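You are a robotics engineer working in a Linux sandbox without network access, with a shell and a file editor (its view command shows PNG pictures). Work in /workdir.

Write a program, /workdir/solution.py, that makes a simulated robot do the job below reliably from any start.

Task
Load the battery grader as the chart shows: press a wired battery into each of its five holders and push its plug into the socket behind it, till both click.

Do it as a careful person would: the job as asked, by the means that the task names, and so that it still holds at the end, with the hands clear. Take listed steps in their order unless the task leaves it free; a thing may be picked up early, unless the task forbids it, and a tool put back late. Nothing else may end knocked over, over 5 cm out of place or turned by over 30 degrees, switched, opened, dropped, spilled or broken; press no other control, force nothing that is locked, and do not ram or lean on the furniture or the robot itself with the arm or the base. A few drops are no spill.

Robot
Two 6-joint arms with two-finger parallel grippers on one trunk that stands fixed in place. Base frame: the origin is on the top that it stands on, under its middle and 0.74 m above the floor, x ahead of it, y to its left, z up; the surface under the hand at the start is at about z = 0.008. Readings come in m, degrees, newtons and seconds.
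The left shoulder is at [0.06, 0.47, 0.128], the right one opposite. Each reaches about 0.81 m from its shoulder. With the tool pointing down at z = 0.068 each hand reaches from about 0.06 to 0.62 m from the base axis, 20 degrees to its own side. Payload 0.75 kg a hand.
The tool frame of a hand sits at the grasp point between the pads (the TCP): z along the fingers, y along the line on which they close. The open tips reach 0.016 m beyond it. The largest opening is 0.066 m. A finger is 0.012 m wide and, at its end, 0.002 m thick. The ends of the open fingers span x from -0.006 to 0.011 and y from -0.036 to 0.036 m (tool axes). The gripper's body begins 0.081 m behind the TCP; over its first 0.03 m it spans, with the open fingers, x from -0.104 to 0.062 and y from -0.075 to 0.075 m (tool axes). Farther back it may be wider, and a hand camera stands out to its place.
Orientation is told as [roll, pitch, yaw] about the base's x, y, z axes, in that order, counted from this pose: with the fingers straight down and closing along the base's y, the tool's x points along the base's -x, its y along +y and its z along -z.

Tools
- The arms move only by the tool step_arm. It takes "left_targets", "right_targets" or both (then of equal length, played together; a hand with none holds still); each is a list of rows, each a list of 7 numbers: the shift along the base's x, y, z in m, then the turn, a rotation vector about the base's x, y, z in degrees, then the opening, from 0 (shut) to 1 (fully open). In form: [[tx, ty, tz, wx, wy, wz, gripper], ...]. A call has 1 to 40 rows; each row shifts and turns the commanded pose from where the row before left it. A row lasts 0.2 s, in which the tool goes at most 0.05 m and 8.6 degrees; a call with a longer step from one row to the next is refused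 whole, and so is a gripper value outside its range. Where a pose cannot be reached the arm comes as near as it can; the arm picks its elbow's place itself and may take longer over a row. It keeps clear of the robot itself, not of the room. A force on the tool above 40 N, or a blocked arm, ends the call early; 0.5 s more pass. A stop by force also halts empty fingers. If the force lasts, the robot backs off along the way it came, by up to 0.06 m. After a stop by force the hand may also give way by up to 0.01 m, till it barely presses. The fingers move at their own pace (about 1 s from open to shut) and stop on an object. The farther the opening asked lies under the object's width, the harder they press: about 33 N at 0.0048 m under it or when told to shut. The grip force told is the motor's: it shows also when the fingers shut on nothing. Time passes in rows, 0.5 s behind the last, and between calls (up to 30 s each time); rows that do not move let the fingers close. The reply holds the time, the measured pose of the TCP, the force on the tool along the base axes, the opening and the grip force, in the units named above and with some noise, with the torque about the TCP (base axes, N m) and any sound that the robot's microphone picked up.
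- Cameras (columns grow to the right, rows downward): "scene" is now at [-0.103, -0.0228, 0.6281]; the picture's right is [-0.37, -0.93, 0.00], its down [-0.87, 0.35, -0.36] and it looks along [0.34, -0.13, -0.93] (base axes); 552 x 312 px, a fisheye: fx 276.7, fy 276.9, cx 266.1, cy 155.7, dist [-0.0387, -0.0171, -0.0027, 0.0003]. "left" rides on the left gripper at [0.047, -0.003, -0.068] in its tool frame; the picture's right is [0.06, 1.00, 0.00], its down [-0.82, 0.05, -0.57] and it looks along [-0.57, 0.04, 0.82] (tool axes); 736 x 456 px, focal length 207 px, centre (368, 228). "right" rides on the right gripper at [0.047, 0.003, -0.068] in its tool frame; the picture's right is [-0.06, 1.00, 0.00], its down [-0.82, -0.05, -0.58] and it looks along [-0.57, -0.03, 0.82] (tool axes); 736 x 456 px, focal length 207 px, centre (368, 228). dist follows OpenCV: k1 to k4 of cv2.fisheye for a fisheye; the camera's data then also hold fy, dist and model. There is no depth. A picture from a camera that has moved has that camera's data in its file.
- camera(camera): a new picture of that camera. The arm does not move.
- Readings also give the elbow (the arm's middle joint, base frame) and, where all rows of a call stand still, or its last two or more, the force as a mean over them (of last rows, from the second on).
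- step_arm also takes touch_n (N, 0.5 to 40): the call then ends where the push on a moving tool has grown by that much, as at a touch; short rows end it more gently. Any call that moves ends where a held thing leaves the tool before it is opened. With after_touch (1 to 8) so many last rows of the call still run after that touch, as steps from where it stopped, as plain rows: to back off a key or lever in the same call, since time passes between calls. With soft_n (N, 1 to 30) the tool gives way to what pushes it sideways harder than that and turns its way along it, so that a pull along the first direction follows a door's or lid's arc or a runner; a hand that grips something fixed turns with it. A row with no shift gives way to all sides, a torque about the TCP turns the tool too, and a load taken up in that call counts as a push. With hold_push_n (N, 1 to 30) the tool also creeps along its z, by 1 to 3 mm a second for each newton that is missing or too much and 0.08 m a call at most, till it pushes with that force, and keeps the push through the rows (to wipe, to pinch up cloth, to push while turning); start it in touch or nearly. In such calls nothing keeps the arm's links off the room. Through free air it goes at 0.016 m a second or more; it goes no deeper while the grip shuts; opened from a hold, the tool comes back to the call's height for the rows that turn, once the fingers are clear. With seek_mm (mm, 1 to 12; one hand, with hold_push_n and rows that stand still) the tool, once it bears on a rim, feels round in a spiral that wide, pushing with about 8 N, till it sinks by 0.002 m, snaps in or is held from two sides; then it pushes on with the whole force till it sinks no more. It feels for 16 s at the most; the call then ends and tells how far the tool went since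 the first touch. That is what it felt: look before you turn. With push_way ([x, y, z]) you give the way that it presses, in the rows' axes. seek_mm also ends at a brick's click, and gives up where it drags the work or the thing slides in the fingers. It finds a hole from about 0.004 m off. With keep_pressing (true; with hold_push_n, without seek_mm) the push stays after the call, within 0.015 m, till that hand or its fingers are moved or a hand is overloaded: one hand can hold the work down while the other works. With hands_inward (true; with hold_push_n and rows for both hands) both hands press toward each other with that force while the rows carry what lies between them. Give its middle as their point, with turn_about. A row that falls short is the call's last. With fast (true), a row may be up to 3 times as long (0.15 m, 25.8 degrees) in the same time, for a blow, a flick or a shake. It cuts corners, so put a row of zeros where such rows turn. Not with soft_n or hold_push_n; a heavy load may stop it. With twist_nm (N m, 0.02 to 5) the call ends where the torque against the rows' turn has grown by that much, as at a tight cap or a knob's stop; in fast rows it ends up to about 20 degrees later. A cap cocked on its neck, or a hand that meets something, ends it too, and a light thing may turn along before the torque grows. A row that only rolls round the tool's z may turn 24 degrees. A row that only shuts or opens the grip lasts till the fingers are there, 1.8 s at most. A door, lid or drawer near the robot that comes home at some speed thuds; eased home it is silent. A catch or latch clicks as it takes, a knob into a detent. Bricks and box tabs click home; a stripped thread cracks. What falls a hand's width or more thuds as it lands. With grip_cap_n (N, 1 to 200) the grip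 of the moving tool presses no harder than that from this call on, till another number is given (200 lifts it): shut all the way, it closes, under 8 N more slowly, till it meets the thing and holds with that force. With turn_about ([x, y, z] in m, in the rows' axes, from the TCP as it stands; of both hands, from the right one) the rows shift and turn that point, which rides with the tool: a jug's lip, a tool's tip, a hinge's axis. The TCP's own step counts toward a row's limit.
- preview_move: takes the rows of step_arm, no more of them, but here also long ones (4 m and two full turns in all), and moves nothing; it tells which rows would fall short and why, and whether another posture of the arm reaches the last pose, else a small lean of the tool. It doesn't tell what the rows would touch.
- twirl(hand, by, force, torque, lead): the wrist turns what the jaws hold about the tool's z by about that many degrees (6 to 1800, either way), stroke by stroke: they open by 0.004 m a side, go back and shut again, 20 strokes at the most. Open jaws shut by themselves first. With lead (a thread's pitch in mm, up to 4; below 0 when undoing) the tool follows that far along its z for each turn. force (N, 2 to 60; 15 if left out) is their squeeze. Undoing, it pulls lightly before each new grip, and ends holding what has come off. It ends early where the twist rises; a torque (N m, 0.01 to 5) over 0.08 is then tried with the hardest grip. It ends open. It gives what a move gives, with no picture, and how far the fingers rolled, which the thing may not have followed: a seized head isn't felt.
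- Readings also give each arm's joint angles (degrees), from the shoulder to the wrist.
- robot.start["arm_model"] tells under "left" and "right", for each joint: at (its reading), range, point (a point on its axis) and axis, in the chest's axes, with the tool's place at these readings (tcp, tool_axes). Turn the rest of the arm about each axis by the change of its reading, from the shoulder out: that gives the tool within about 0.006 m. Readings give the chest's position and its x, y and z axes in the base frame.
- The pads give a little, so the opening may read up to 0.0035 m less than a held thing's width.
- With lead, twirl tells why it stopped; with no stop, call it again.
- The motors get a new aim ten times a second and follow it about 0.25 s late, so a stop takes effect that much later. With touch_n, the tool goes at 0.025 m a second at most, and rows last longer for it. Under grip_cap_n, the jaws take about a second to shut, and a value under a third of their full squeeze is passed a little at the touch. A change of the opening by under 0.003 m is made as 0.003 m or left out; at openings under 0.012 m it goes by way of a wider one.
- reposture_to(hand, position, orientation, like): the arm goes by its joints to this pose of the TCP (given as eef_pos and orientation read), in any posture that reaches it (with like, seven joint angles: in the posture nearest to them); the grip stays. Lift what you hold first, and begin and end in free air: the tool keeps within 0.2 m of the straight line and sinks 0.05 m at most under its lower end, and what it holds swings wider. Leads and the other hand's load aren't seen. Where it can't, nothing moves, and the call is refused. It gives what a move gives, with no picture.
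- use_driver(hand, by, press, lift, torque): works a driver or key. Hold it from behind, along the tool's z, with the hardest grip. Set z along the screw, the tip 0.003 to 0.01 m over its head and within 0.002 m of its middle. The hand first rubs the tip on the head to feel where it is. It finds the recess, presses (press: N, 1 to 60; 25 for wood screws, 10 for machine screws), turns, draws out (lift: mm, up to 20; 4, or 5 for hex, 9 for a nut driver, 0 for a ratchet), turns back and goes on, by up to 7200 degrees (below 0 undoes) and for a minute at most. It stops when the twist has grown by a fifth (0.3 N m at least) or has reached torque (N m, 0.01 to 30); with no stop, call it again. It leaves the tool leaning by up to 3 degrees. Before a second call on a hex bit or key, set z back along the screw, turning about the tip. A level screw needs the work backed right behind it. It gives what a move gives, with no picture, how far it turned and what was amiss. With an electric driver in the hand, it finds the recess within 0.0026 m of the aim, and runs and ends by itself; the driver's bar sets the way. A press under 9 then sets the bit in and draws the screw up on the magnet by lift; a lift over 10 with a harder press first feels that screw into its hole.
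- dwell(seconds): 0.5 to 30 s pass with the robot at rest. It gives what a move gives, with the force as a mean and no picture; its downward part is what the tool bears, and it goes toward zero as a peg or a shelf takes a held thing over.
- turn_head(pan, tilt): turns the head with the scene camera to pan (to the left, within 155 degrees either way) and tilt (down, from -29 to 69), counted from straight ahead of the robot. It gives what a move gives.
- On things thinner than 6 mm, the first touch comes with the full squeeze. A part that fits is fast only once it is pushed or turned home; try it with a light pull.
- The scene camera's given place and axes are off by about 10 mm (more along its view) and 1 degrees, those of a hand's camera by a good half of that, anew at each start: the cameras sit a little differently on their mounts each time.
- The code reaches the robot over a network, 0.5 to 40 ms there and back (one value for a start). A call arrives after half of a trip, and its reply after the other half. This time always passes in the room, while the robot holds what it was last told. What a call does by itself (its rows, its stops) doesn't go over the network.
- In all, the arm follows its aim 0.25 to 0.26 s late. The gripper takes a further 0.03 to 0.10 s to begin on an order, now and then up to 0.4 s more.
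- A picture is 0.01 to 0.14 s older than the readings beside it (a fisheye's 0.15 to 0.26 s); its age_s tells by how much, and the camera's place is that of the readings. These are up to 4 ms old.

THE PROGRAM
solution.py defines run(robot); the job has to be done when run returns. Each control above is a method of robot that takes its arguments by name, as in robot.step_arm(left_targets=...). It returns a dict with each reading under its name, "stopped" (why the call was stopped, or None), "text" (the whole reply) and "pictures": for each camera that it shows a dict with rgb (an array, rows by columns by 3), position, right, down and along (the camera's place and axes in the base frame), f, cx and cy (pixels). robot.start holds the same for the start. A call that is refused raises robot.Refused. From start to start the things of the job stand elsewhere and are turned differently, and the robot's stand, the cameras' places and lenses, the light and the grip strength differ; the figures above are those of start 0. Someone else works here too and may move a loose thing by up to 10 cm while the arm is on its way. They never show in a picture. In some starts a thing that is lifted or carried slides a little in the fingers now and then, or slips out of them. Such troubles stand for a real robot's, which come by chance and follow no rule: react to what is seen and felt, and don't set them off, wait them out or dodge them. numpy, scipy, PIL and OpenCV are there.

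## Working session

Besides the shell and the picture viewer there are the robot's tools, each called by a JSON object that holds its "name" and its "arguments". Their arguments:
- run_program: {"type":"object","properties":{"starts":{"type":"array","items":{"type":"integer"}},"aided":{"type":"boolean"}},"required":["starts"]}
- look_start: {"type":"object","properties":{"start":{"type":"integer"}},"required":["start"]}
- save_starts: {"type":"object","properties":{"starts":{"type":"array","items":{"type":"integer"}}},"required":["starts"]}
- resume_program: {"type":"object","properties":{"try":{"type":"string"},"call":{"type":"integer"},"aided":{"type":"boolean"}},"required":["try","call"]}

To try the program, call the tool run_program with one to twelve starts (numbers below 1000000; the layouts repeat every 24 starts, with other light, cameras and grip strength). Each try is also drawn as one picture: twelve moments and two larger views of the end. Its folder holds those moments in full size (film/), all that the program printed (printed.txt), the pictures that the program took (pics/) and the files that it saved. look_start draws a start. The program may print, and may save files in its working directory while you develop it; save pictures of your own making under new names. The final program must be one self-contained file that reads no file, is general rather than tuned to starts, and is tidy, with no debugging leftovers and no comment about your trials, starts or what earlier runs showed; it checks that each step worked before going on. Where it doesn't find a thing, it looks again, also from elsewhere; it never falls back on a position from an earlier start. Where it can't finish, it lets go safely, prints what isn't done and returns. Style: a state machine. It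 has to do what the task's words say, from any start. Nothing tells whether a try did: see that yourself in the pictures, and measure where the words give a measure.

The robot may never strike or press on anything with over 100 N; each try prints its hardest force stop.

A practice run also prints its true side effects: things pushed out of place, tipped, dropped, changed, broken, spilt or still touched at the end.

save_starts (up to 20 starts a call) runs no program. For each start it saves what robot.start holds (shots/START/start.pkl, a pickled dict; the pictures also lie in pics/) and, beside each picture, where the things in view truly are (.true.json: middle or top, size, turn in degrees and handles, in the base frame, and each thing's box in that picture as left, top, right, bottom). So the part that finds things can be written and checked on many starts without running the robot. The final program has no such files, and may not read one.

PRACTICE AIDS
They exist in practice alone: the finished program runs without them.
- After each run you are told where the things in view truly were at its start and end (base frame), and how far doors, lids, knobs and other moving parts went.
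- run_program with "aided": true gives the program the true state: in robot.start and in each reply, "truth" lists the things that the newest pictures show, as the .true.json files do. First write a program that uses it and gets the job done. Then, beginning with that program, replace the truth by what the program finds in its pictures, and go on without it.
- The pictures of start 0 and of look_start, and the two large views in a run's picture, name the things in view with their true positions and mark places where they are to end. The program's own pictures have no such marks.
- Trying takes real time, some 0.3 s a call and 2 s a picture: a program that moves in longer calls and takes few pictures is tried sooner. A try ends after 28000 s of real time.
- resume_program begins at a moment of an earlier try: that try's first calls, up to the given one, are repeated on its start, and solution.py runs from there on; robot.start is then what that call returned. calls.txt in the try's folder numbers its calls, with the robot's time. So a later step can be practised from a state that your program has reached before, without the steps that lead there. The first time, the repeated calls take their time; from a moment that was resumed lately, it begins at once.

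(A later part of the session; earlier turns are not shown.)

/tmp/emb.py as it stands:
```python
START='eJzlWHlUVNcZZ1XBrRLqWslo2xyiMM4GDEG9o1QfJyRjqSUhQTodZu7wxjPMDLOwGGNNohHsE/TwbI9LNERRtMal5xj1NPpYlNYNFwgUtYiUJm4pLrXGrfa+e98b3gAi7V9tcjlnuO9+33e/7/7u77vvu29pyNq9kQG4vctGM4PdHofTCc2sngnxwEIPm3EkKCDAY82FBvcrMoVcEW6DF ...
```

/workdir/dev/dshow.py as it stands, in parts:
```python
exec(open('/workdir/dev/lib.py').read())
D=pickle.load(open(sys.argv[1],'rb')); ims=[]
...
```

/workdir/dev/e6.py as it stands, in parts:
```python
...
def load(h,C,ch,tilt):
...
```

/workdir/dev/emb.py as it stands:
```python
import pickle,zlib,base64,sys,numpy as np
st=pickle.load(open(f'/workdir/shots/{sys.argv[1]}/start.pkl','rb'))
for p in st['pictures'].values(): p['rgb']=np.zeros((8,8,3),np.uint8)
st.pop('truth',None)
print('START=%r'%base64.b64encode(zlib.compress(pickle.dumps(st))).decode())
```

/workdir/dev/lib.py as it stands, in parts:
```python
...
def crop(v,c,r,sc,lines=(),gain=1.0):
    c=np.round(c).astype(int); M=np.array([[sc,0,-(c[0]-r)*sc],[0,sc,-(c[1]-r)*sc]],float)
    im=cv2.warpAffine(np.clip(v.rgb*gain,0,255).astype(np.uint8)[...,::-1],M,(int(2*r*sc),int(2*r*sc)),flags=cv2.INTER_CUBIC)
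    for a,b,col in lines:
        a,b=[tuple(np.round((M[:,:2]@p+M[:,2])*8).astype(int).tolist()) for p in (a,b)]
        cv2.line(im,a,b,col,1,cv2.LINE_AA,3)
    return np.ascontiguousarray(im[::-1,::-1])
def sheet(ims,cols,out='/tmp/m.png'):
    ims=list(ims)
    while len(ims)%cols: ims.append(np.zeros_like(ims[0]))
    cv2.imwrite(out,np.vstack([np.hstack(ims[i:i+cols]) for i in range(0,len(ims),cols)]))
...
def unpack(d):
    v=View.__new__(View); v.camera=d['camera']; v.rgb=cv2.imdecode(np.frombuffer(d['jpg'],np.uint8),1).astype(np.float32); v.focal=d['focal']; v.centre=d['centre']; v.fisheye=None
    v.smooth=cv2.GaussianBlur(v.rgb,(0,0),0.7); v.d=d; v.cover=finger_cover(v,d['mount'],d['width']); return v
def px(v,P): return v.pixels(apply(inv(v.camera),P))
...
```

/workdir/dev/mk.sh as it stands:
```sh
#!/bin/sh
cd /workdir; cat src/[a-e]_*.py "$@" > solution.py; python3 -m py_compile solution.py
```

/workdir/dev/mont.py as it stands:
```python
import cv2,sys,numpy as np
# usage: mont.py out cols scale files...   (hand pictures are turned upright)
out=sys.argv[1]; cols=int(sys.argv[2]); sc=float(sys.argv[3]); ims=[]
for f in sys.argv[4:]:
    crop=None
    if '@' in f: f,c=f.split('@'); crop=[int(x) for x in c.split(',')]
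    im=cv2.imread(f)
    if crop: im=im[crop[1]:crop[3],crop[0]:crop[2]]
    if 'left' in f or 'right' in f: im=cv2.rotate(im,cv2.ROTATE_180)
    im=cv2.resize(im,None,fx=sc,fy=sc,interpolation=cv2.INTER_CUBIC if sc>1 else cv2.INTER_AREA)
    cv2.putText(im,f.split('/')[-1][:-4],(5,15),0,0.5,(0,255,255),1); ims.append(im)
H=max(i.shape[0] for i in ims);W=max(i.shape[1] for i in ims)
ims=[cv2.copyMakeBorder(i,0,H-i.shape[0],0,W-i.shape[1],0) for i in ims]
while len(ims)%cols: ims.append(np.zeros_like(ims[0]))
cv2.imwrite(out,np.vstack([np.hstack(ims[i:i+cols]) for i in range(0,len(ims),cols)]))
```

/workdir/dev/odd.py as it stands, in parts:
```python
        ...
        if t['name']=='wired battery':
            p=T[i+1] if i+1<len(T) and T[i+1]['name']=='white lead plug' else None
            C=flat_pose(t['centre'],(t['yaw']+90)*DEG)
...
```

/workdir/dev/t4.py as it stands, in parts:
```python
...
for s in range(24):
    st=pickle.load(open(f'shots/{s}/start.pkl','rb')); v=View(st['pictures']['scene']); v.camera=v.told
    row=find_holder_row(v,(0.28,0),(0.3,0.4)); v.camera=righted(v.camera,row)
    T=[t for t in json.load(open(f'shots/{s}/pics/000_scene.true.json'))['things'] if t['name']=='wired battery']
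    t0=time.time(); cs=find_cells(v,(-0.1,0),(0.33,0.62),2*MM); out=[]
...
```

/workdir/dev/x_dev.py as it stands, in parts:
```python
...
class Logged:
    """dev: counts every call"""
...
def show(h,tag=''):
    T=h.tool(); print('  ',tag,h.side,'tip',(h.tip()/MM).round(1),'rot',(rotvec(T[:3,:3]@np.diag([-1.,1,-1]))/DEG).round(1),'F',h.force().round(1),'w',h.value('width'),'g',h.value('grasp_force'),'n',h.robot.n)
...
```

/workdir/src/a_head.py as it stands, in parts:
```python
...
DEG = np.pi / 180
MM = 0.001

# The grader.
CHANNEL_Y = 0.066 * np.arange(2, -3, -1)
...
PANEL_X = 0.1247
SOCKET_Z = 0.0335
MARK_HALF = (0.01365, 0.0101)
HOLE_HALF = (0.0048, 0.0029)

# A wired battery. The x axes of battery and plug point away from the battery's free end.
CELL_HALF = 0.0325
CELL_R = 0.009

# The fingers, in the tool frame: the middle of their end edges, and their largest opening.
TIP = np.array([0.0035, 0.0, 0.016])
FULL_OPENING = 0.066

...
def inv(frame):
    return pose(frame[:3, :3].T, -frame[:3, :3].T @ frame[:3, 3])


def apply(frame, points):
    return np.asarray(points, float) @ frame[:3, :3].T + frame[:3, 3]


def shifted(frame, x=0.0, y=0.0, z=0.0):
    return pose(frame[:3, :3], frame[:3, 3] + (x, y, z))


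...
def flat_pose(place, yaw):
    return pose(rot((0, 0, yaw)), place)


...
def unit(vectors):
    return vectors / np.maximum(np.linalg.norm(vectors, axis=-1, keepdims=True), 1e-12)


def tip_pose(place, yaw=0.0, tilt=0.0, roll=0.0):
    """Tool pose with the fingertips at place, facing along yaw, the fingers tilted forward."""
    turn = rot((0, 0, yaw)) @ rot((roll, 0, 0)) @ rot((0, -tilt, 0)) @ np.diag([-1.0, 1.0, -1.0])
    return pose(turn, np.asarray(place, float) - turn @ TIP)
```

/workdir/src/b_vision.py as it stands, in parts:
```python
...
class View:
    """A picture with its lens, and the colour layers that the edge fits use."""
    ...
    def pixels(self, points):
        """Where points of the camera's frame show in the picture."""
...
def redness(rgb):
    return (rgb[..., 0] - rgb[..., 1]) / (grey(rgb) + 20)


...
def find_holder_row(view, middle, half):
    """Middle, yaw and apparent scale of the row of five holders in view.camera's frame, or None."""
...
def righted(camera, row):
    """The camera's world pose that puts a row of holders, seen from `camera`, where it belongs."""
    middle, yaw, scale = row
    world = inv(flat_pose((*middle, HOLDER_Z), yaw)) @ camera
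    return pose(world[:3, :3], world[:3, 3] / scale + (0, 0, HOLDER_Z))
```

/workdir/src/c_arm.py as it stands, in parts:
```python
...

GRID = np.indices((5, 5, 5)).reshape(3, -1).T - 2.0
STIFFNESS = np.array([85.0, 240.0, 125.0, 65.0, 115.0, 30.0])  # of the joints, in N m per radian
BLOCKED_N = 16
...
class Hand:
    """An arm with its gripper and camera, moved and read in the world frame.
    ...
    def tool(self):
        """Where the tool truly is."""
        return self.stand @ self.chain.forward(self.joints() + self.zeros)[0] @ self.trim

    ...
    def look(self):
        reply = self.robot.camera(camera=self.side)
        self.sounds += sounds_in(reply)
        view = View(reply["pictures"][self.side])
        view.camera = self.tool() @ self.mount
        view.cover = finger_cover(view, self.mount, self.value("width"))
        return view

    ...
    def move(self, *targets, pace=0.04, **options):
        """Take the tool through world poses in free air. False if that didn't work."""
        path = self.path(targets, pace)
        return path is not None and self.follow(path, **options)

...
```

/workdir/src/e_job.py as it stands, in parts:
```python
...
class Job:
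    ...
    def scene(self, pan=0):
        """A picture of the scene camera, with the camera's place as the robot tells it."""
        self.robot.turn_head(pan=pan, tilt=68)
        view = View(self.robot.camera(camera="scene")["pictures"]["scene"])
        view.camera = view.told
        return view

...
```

View /tmp/m.png

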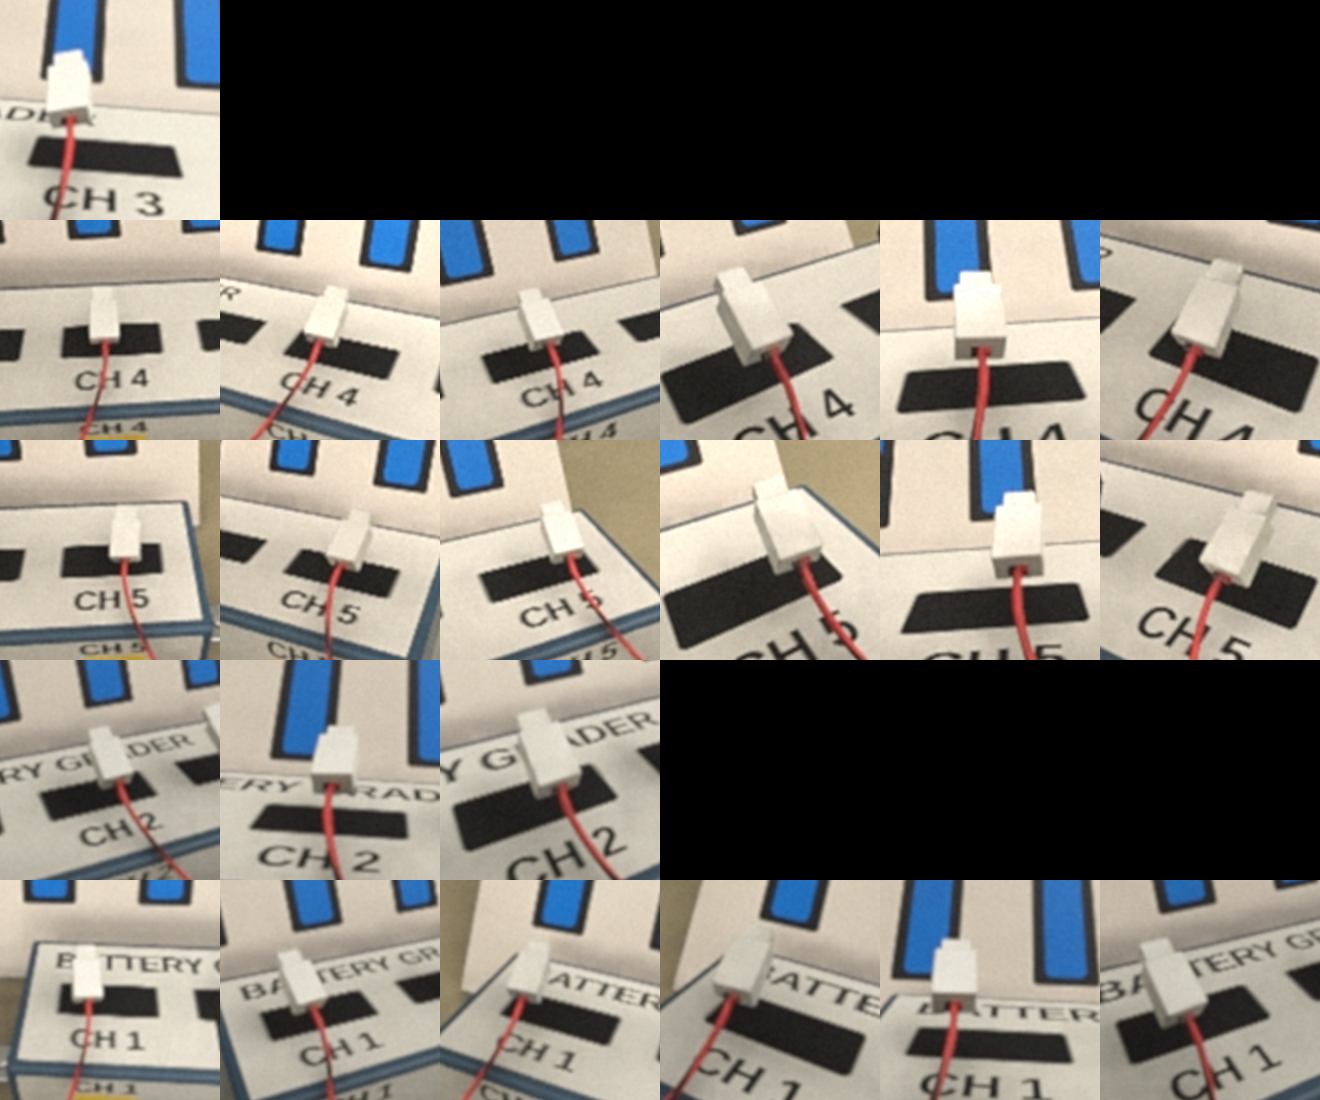

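```bash
cd /workdir && cat > /tmp/a.py <<'EOF'
exec(open('/workdir/dev/lib.py').read())
ims=[]
for s in range(24):
    st=pickle.load(open(f'shots/{s}/start.pkl','rb')); v=View(st['pictures']['scene']); v.camera=v.told
    row=find_holder_row(v,(0.28,0),(0.3,0.4)); v.camera=righted(v.camera,row)
    T=json.load(open(f'shots/{s}/pics/000_scene.true.json'))['things']
    im=np.full((200,440,3),255,np.uint8); f=lambda p:(int(220-p[1]*400),int(200-(p[0]+0.0)*340))
    cv2.rectangle(im,f((row[0][0]-0.056,row[0][1]-0.175)),f((row[0][0]+0.2,row[0][1]+0.175)),(200,200,200),-1)
    L=[]
    for i,t in enumerate(T):
        if t['name']=='wired battery':
            C=flat_pose(t['centre'],(t['yaw']+90)*DEG); cv2.line(im,f(apply(C,(-0.028,0,0))),f(apply(C,(0.028,0,0))),(255,100,0),6)
            p=T[i+1]['centre'] if i+1<len(T) and T[i+1]['name']=='white lead plug' else apply(C,(0.179,0,0))
            m=T[i-1]['centre'] if T[i-1]['name']=='red battery lead' else (apply(C,(0.0325,0,0))+p)/2
            cv2.polylines(im,[np.array([f(apply(C,(0.0325,0,0))),f(m),f(p)])],False,(0,0,255),1,cv2.LINE_AA); cv2.circle(im,f(p),3,(0,0,0),-1)
    cv2.putText(im,str(s),(200,190),0,0.6,(0,0,0),1); cv2.rectangle(im,(0,0),(439,199),(0,0,0),1); ims.append(im)
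sheet(ims,3); im=cv2.imread('/tmp/m.png'); cv2.imwrite('/tmp/m.png',cv2.resize(im,None,fx=0.9,fy=0.9,interpolation=cv2.INTER_AREA))
EOF
python3 /tmp/a.py
```

```text
(no output)
```

View /tmp/m.png

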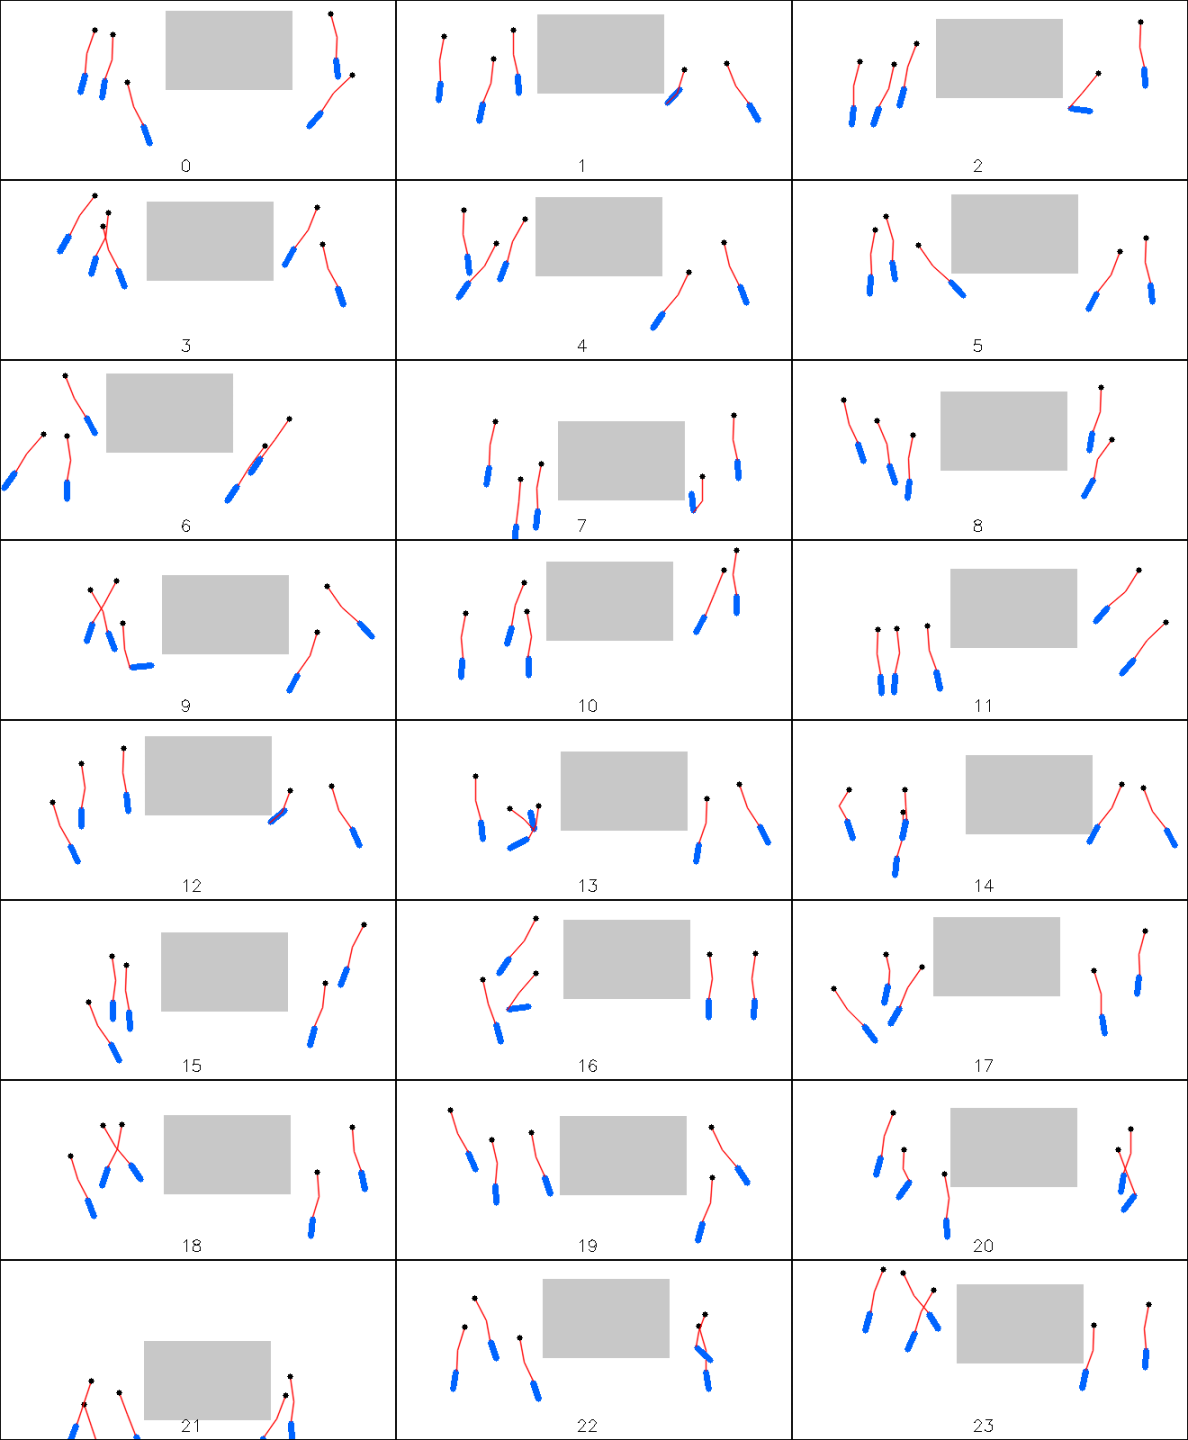

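```bash
cd /workdir && grep -E "^[A-Z_]+ [0-9]+ (left|right)" runs/022_start3/printed.txt | sed -n 8,16p; cat > dev/e12.py <<'EOF'
def run(robot):
    robot=Logged(robot)
    st=pickle.loads(zlib.decompress(base64.b64decode(START))); robot.start=dict(st,**{k:v for k,v in robot.start.items() if k!='pictures'})
    L,R=Hand(robot,'left'),Hand(robot,'right'); L.opening=0
    print(R.move(tip_pose((0.41,0.10,0.10),85*DEG,45*DEG))); R.look()
    def rep(tag):
        R.look(); print(tag,[(t['name'][:5],t['centre'],t.get('yaw'),t.get('tilt')) for t in robot.last.get('truth',[]) if 0.31>t['centre'][1]>0 and 'red' not in t['name'] and t['centre'][0]<0.5])
    T=L.tool()
    for z in (0.1,0.12,0.15,0.19,0.22):
        L.move(shifted(T,z=z),pace=0.012); rep(z)
EOF
dev/mk.sh dev/x_dev.py /tmp/emb.py dev/e12.py; P=runs/022_start3/pics; ls $P | grep png | sed -n 22,40p | tr '\n' ' '
```

```text
FIND_PLUG 58 right 3
SURVEY 71 right 3
INSPECT 75 left 2
PICK_CELL 79 left 2
CARRY_CELL 92 left 2
PRESS_CELL 95 left 2
FIND_PLUG 111 left 2
SURVEY 118 left 2
INSPECT 122 right 4
078_right.png 081_right.png 083_right.png 085_right.png 090_scene.png 092_left.png 095_left.png 098_left.png 103_left.png 115_left.png 121_left.png 136_left.png 138_left.png 140_left.png 145_scene.png 147_right.png 149_right.png 155_right.png 158_right.png 
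```

{"name": "resume_program", "arguments": {"try": "022_start3", "call": 92, "aided": true}}

```text
start 3: the program ran to its end; ended at 126 s after 12 calls; force stops 0; side effects: bg cell3 is still touched; picture: runs/023_start3/film.png
truly, at the start (base frame, m): red battery lead middle [0.471, 0.33, 0.003]; wired battery middle [0.38, 0.371, 0.009], turned -118.0 degrees; white lead plug middle [0.538, 0.287, 0.004], turned -118.0 degrees; red battery lead middle [0.402, 0.257, 0.004]; wired battery middle [0.307, 0.29, 0.009], turned -103.0 degrees; white lead plug middle [0.482, 0.248, 0.004], turned -103.0 degrees; red battery lead middle [0.359, 0.248, 0.003]; wired battery middle [0.266, 0.212, 0.009], turned -73.0 degrees; white lead plug middle [0.438, 0.263, 0.004], turned -73.0 degrees; red battery lead middle [0.424, -0.305, 0.003]; wired battery middle [0.337, -0.254, 0.009], turned -115.0 degrees; white lead plug middle [0.5, -0.33, 0.004], turned -115.0 degrees; red battery lead middle [0.3, -0.361, 0.003]; wired battery middle [0.207, -0.397, 0.009], turned -74.0 degrees; white lead plug middle [0.379, -0.347, 0.004], turned -74.0 degrees; loading chart middle [0.663, -0.049, 0.133], turned -92.0 degrees
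truly, at the end (base frame, m): red battery lead middle [0.471, 0.33, 0.003]; wired battery middle [0.38, 0.371, 0.009], turned -118.0 degrees; white lead plug middle [0.538, 0.287, 0.004], turned -118.0 degrees; red battery lead middle [0.403, 0.263, 0.013]; wired battery middle [0.309, 0.298, 0.01], turned -103.0 degrees; white lead plug middle [0.481, 0.25, 0.007], turned -103.0 degrees; red battery lead middle [0.339, 0.239, 0.185]; wired battery middle [0.264, 0.208, 0.228], turned -74.0 degrees; white lead plug middle [0.375, 0.248, 0.115], turned -69.0 degrees; red battery lead middle [0.424, -0.109, 0.042]; wired battery middle [0.331, -0.096, 0.021], turned -90.0 degrees; white lead plug middle [0.492, -0.106, 0.083], turned -97.0 degrees; wired battery middle [0.207, -0.397, 0.009], turned -74.0 degrees; loading chart middle [0.663, -0.049, 0.133], turned -92.0 degrees
True
0.1 [('white', [0.48, 0.25, 0.007], -101.0, 88), ('white', [0.402, 0.246, 0.011], -74.0, 34)]
0.12 [('white', [0.481, 0.25, 0.007], -103.0, 90), ('white', [0.38, 0.249, 0.017], -70.0, 20)]
0.15 [('white', [0.481, 0.25, 0.007], -103.0, 90), ('white', [0.377, 0.249, 0.044], -69.0, 18)]
0.19 [('white', [0.481, 0.25, 0.007], -103.0, 90), ('white', [0.375, 0.249, 0.087], -69.0, 18)]
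0.22 [('white', [0.481, 0.25, 0.007], -103.0, 90), ('white', [0.375, 0.248, 0.115], -69.0, 18)]
```

```bash
cd /workdir && P=runs/023_start3/pics; python3 dev/mont.py /tmp/m.png 3 1.5 $(ls $P/*_right.png | tail -6 | sed 's/$/@220,70,520,390/')
```

```text
(no output)
```

View /tmp/m.png

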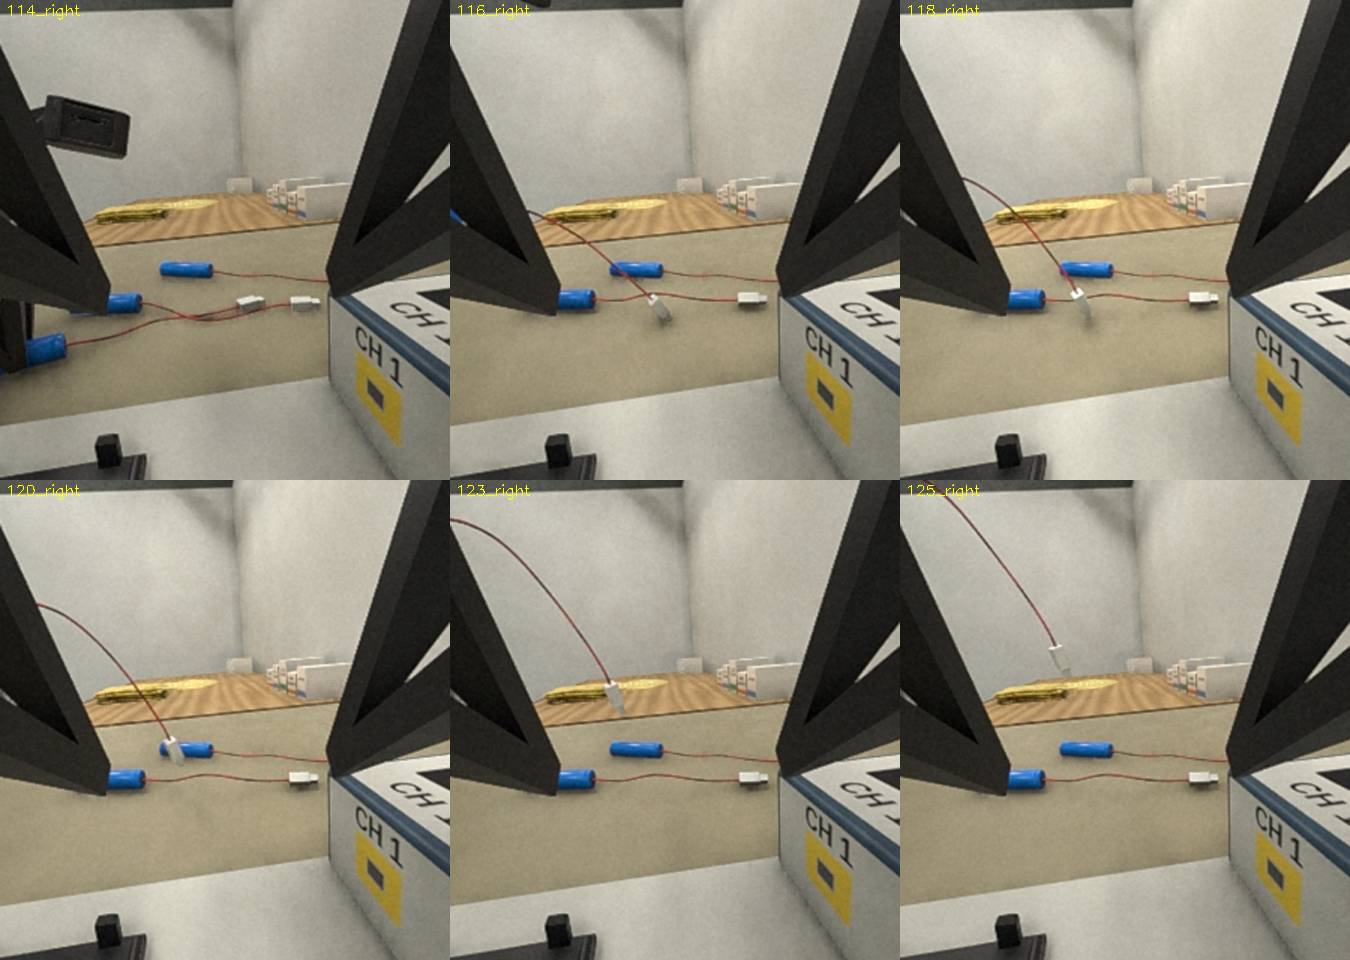

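```bash
cd /workdir && sed -n 90,96p runs/022_start3/calls.txt; cat > dev/e12.py <<'EOF'
def run(robot):
    robot=Logged(robot)
    st=pickle.loads(zlib.decompress(base64.b64decode(START))); robot.start=dict(st,**{k:v for k,v in robot.start.items() if k!='pictures'})
    L,R=Hand(robot,'left'),Hand(robot,'right'); L.opening=0; show(L)
    def rep(tag):
        R.look(); print(tag,[(t['name'][:5],t['centre'],t.get('yaw'),t.get('tilt')) for t in robot.last.get('truth',[]) if 0.31>t['centre'][1]>0 and 'red' not in t['name'] and t['centre'][0]<0.5])
    print(R.move(tip_pose((0.41,0.10,0.10),95*DEG,50*DEG))); rep(0)
    print(R.move(tip_pose((0.38,0.17,0.08),95*DEG,65*DEG))); rep(0)
EOF
dev/mk.sh dev/x_dev.py /tmp/emb.py dev/e12.py
```

```text
90 110.5 s step_arm
91 111.4 s step_arm
92 112.5 s step_arm
93 116.7 s step_arm
94 119.8 s step_arm
95 123.6 s step_arm
96 123.6 s camera
```

{"name": "resume_program", "arguments": {"try": "022_start3", "call": 93, "aided": true}}

```text
start 3: the program ran to its end; ended at 123 s after 4 calls; force stops 0; side effects: bg cell3 is still touched; picture: runs/024_start3/film.png
truly, at the start (base frame, m): red battery lead middle [0.471, 0.33, 0.003]; wired battery middle [0.38, 0.371, 0.009], turned -118.0 degrees; white lead plug middle [0.538, 0.287, 0.004], turned -118.0 degrees; red battery lead middle [0.402, 0.257, 0.004]; wired battery middle [0.307, 0.29, 0.009], turned -103.0 degrees; white lead plug middle [0.482, 0.248, 0.004], turned -103.0 degrees; red battery lead middle [0.359, 0.248, 0.003]; wired battery middle [0.266, 0.212, 0.009], turned -73.0 degrees; white lead plug middle [0.438, 0.263, 0.004], turned -73.0 degrees; red battery lead middle [0.424, -0.305, 0.003]; wired battery middle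 [0.337, -0.254, 0.009], turned -115.0 degrees; white lead plug middle [0.5, -0.33, 0.004], turned -115.0 degrees; red battery lead middle [0.3, -0.361, 0.003]; wired battery middle [0.207, -0.397, 0.009], turned -74.0 degrees; white lead plug middle [0.379, -0.347, 0.004], turned -74.0 degrees; loading chart middle [0.663, -0.049, 0.133], turned -92.0 degrees
truly, at the end (base frame, m): red battery lead middle [0.471, 0.33, 0.003]; wired battery middle [0.38, 0.371, 0.009], turned -118.0 degrees; white lead plug middle [0.538, 0.287, 0.004], turned -118.0 degrees; red battery lead middle [0.329, 0.216, 0.053]; wired battery middle [0.297, 0.287, 0.011], turned 35.0 degrees; white lead plug middle [0.349, 0.148, 0.064], turned 12.0 degrees; red battery lead middle [0.321, 0.223, 0.142]; wired battery middle [0.266, 0.207, 0.2], turned -74.0 degrees; white lead plug middle [0.327, 0.215, 0.061], turned -67.0 degrees; wired battery middle [0.331, -0.096, 0.021], turned -90.0 degrees; wired battery middle [0.207, -0.397, 0.009], turned -74.0 degrees; loading chart middle [0.663, -0.049, 0.133], turned -92.0 degrees
    left tip [268.9 200.7 196.7] rot [ -0.9 -11.3  16.9] F [-0.4  0.1 -2.4] w 0.0172 g 30.3 n 0
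True
0 [('white', [0.349, 0.148, 0.064], 12.0, 89), ('white', [0.327, 0.215, 0.061], -67.0, 9)]
True
0 [('white', [0.349, 0.148, 0.064], 12.0, 89), ('white', [0.327, 0.215, 0.061], -67.0, 9)]
```

```bash
cd /workdir && P=runs/024_start3/pics; python3 dev/mont.py /tmp/m.png 2 1.8 $(ls $P/*_right.png | tail -2 | sed 's/$/@200,20,540,450/')
```

```text
(no output)
```

View /tmp/m.png

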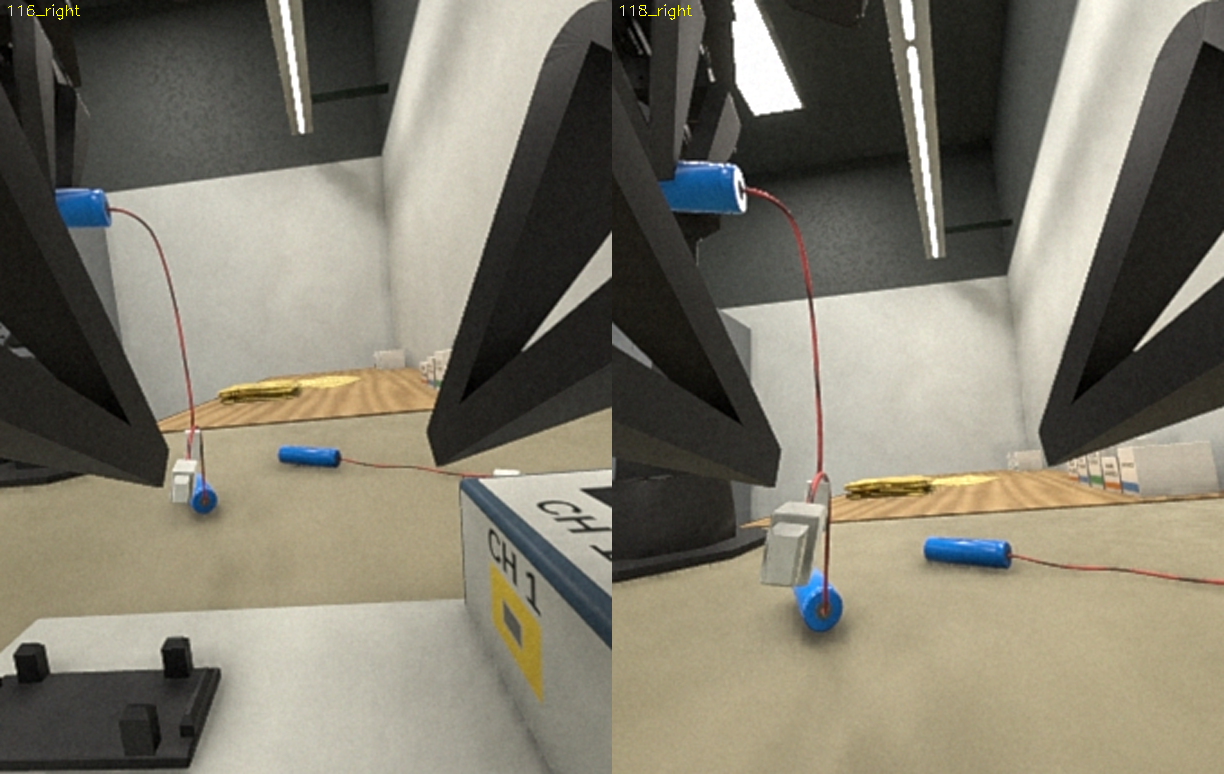

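```bash
cd /workdir && cat > src/b_wlead.py <<'EOF'


LEAD_STEP = 0.004
BENDS = np.array([(0.0, 0.0)] + [(angle * np.cos(turn), angle * np.sin(turn))
                                 for ring, angle in enumerate(np.array([7, 15, 27, 45]) * DEG)
                                 for turn in (np.arange(8) + ring / 2) * np.pi / 4])


def lead_odds(view):
    """For each pixel, the log odds that a red lead shows there; zero where the fingers hide it."""
    level = np.clip(100 * redness(view.smooth) + 100, 0, 255)
    ridge = np.maximum(level - np.maximum(cv2.medianBlur(level.astype(np.uint8), 21), 100), 0) / 100
    odds = np.log(0.3 + 3 * ridge / (ridge + 0.3))
    return np.where(view.cover, 0, odds).astype(np.float32)


def read_at(view, layer, points):
    """A layer's values where a grid of world points shows; zero outside of the picture."""
    grid = np.clip(view.pixels(apply(inv(view.camera), points)), -9, 9999).astype(np.float32)
    return cv2.remap(layer, grid[..., 0], grid[..., 1], cv2.INTER_LINEAR)


def trace_lead(views, cell):
    """Follow the lead from a battery's +x end through several pictures, by a beam search.

    Gives the points along the lead, and the mean log odds of a step in one picture.
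    """
    layers = [lead_odds(view) for view in views]
    places = apply(cell, (CELL_HALF, 0, 0) + 1.5 * MM * GRID[GRID[:, 0] == 0])
    ways = np.tile(cell[:3, 0], (len(places), 1))
    scores, trails = np.zeros(len(places)), places[:, None]
    best = -np.inf, None
    for step in range(1, int(LEAD_LENGTH[1] / LEAD_STEP) + 1):
        bends = BENDS * (1.6 if step < 3 else 1)
        across = unit(np.cross(ways, (0.01, 0.02, 1)))
        aside = bends[:, :1] * across[:, None] + bends[:, 1:] * np.cross(ways, across)[:, None]
        angle = np.linalg.norm(bends, axis=1)
        turned = np.cos(angle)[:, None] * ways[:, None] + np.sinc(angle / np.pi)[:, None] * aside
        ends = places[:, None] + LEAD_STEP * turned
        odds = [sum(read_at(view, layer, ends - back * turned) for back in (0, LEAD_STEP / 2)) / 2
                for view, layer in zip(views, layers)]
        total = (scores[:, None] + np.mean(odds, axis=0) + 0.5 * np.minimum(np.min(odds, axis=0), 0)
                 - np.log1p((np.linalg.norm(BENDS, axis=1) / (25 * DEG)) ** 2) - (ends[..., 2] < -3 * MM)).ravel()
        order = np.argsort(-total)[:6000]
        ends, turned = ends.reshape(-1, 3), turned.reshape(-1, 3)
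        cells = np.round(np.c_[ends[order] / (1.2 * MM), turned[order] * 2]) @ 999.0 ** np.arange(-2, 4)
        keep = order[np.sort(np.unique(cells, return_index=True)[1])[:600]]
        places, ways, scores = ends[keep], turned[keep], total[keep]
        trails = np.concatenate([trails[keep // len(BENDS)], places[:, None]], axis=1)
        if step * LEAD_STEP >= LEAD_LENGTH[0] and scores[0] > best[0]:
            best = scores[0], trails[0]
    return best[1], best[0] / len(best[1])
EOF
python3 - <<'EOF'
s=open('/workdir/src/a_head.py').read()
s=s.replace("CELL_R = 0.009\n","CELL_R = 0.009\nLEAD_LENGTH = (0.12, 0.16)\nPLUG_BODY = np.array([(0, -6, -4), (17, 6, 4)]) * MM\nPLUG_NOSE = np.array([(17, -4.3, -2.4), (24, 4.3, 2.4)]) * MM\n")
s=s.replace("MM = 0.001\n","MM = 0.001\nGRID = np.indices((5, 5, 5)).reshape(3, -1).T - 2.0\n")
s=s.replace("SOCKET_Z = 0.0335\n","SOCKET_Z = 0.0335\nTOP_Z = 0.059\n")
open('/workdir/src/a_head.py','w').write(s)
s=open('/workdir/src/c_arm.py').read()
s=s.replace("GRID = np.indices((5, 5, 5)).reshape(3, -1).T - 2.0\n","")
open('/workdir/src/c_arm.py','w').write(s)
s=open('/workdir/src/b_wlead.py').read()
s=s.replace("cells = np.round(np.c_[ends[order] / (1.2 * MM), turned[order] * 2]) @ 999.0 ** np.arange(-2, 4)","bins = np.round(np.c_[ends[order] / (1.2 * MM), turned[order] * 2]).astype(np.int64) @ 1000 ** np.arange(6)").replace("np.unique(cells,","np.unique(bins,")
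open('/workdir/src/b_wlead.py','w').write(s)
EOF
cat > dev/t5.py <<'EOF'
exec(open('/workdir/dev/lib.py').read())
ims=[]
for f in sys.argv[2:]:
  for k,c,vs in pickle.load(open(f,'rb')):
    if k!=sys.argv[1] or len(vs)<2: continue
    V=[unpack(d) for d in vs][:3]; t0=time.time()
    res=[trace_lead(V,c)] if k=='seated' else [trace_lead(V,c@flat_pose((0,0,0),a)) for a in (0,np.pi)]
    L,sc=max(res,key=lambda r:r[1])
    print(k,[round(r[1],2) for r in res],len(L),(L[-1]/MM).round(1),unit(L[-1]-L[-4]),'z',(L[::4,2]/MM).round().astype(int),round(time.time()-t0,1))
    v=V[0]; p=px(v,L); ims.append(crop(v,(p.min(0)+p.max(0))/2,110,1.5,[(a,a+0.3,(0,255,0)) for a in p]))
sheet(ims,4)
EOF
python3 dev/t5.py table runs/022_start3/data.pkl runs/022_start0/data.pkl; python3 dev/t5.py seated runs/020_start3/data.pkl runs/022_start3/data.pkl runs/022_start0/data.pkl
```

```text
table [np.float64(0.5), np.float64(0.0)] 37 [ 159.8 -292.6    3.4] [ 0.963 -0.268  0.006] z [8 8 7 5 4 4 3 3 3 3] 0.3
table [np.float64(0.52), np.float64(0.0)] 41 [108.  282.8  -2.9] [ 0.944  0.32  -0.078] z [ 6  3 -1 -2 -2  1  4  1 -1 -2 -3] 0.3
table [np.float64(0.51), np.float64(0.0)] 37 [  37.4 -319.7    1.6] [ 0.943  0.189 -0.275] z [7 5 4 2 2 3 2 4 5 2] 0.3
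table [np.float64(0.58), np.float64(0.0)] 37 [198.4 321.7  -2.3] [ 0.766 -0.562 -0.313] z [ 9  4  1 -1 -2  0  1  2  2 -2] 0.3
table [np.float64(0.41), np.float64(0.0)] 37 [-22.3 272.8   1.2] [0.988 0.154 0.031] z [ 8  5  2  0 -2 -1  1  2  1  1] 0.3
table [np.float64(0.45), np.float64(0.0)] 38 [   5.4 -345.    -2.2] [ 0.786 -0.614 -0.065] z [ 5  5  3  0 -3 -2  0  0 -1 -2] 0.3
table [np.float64(0.44), np.float64(0.0)] 38 [ 202.2 -289.6   -1.9] [ 0.906  0.136 -0.401] z [8 6 3 1 1 1 4 6 5 0] 0.3
table [np.float64(0.42), np.float64(0.0)] 37 [130.1 319.4   2.2] [ 0.999 -0.005  0.04 ] z [ 7  5  1 -1 -2 -1  0  1  2  2] 0.3
table [np.float64(0.43), np.float64(0.0)] 37 [151.6 368.6  -2.8] [ 0.957 -0.221 -0.188] z [ 7  4  1 -2 -1 -1  0  0  1 -3] 0.3
seated [np.float64(0.51)] 38 [120.5 -15.7  11. ] [-0.075  0.997  0.019] z [21 19 16 15 12 12 12 10 11 11] 0.2
seated [np.float64(0.19)] 41 [14.6 75.3 93.3] [-0.018  0.019  1.   ] z [21 19 10 11 16 23 33 46 61 77 93] 0.2
seated [np.float64(0.48)] 41 [127.1 -92.5   8.1] [ 0.491  0.052 -0.87 ] z [20 20 21 28 37 48 51 47 35 22  8] 0.2
seated [np.float64(0.62)] 38 [154.9 -74.9  74.2] [ 0.967 -0.075  0.245] z [20 19 20 24 31 41 51 60 68 74] 0.2
seated [np.float64(0.22)] 41 [ 36.5  55.4 147.1] [-0.316  0.13   0.94 ] z [ 18  25  34  44  56  71  87 101 117 132 147] 0.2
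seated [np.float64(0.62)] 37 [ 149.4 -131.3   75.7] [ 0.911 -0.126  0.391] z [20 20 19 22 31 42 51 60 69 76] 0.2
seated [np.float64(0.68)] 36 [147.5  70.9  77.9] [ 0.779 -0.078  0.622] z [20 19 19 24 32 42 52 61 70] 0.2
seated [np.float64(0.59)] 38 [155.2 -64.9  74.1] [ 0.967 -0.078  0.241] z [20 19 20 24 31 42 52 60 68 73] 0.2
seated [np.float64(0.56)] 38 [ 153.  -138.9   77.2] [ 0.893 -0.058  0.446] z [23 20 20 23 30 40 51 59 68 76] 0.2
seated [np.float64(0.42)] 38 [152.8  65.4  75.8] [0.866 0.155 0.476] z [20 18 20 25 31 40 51 60 67 74] 0.2
seated [np.float64(0.54)] 37 [154.2 139.8  73.2] [ 0.979 -0.04   0.199] z [20 19 19 24 32 42 52 62 70 73] 0.2
```

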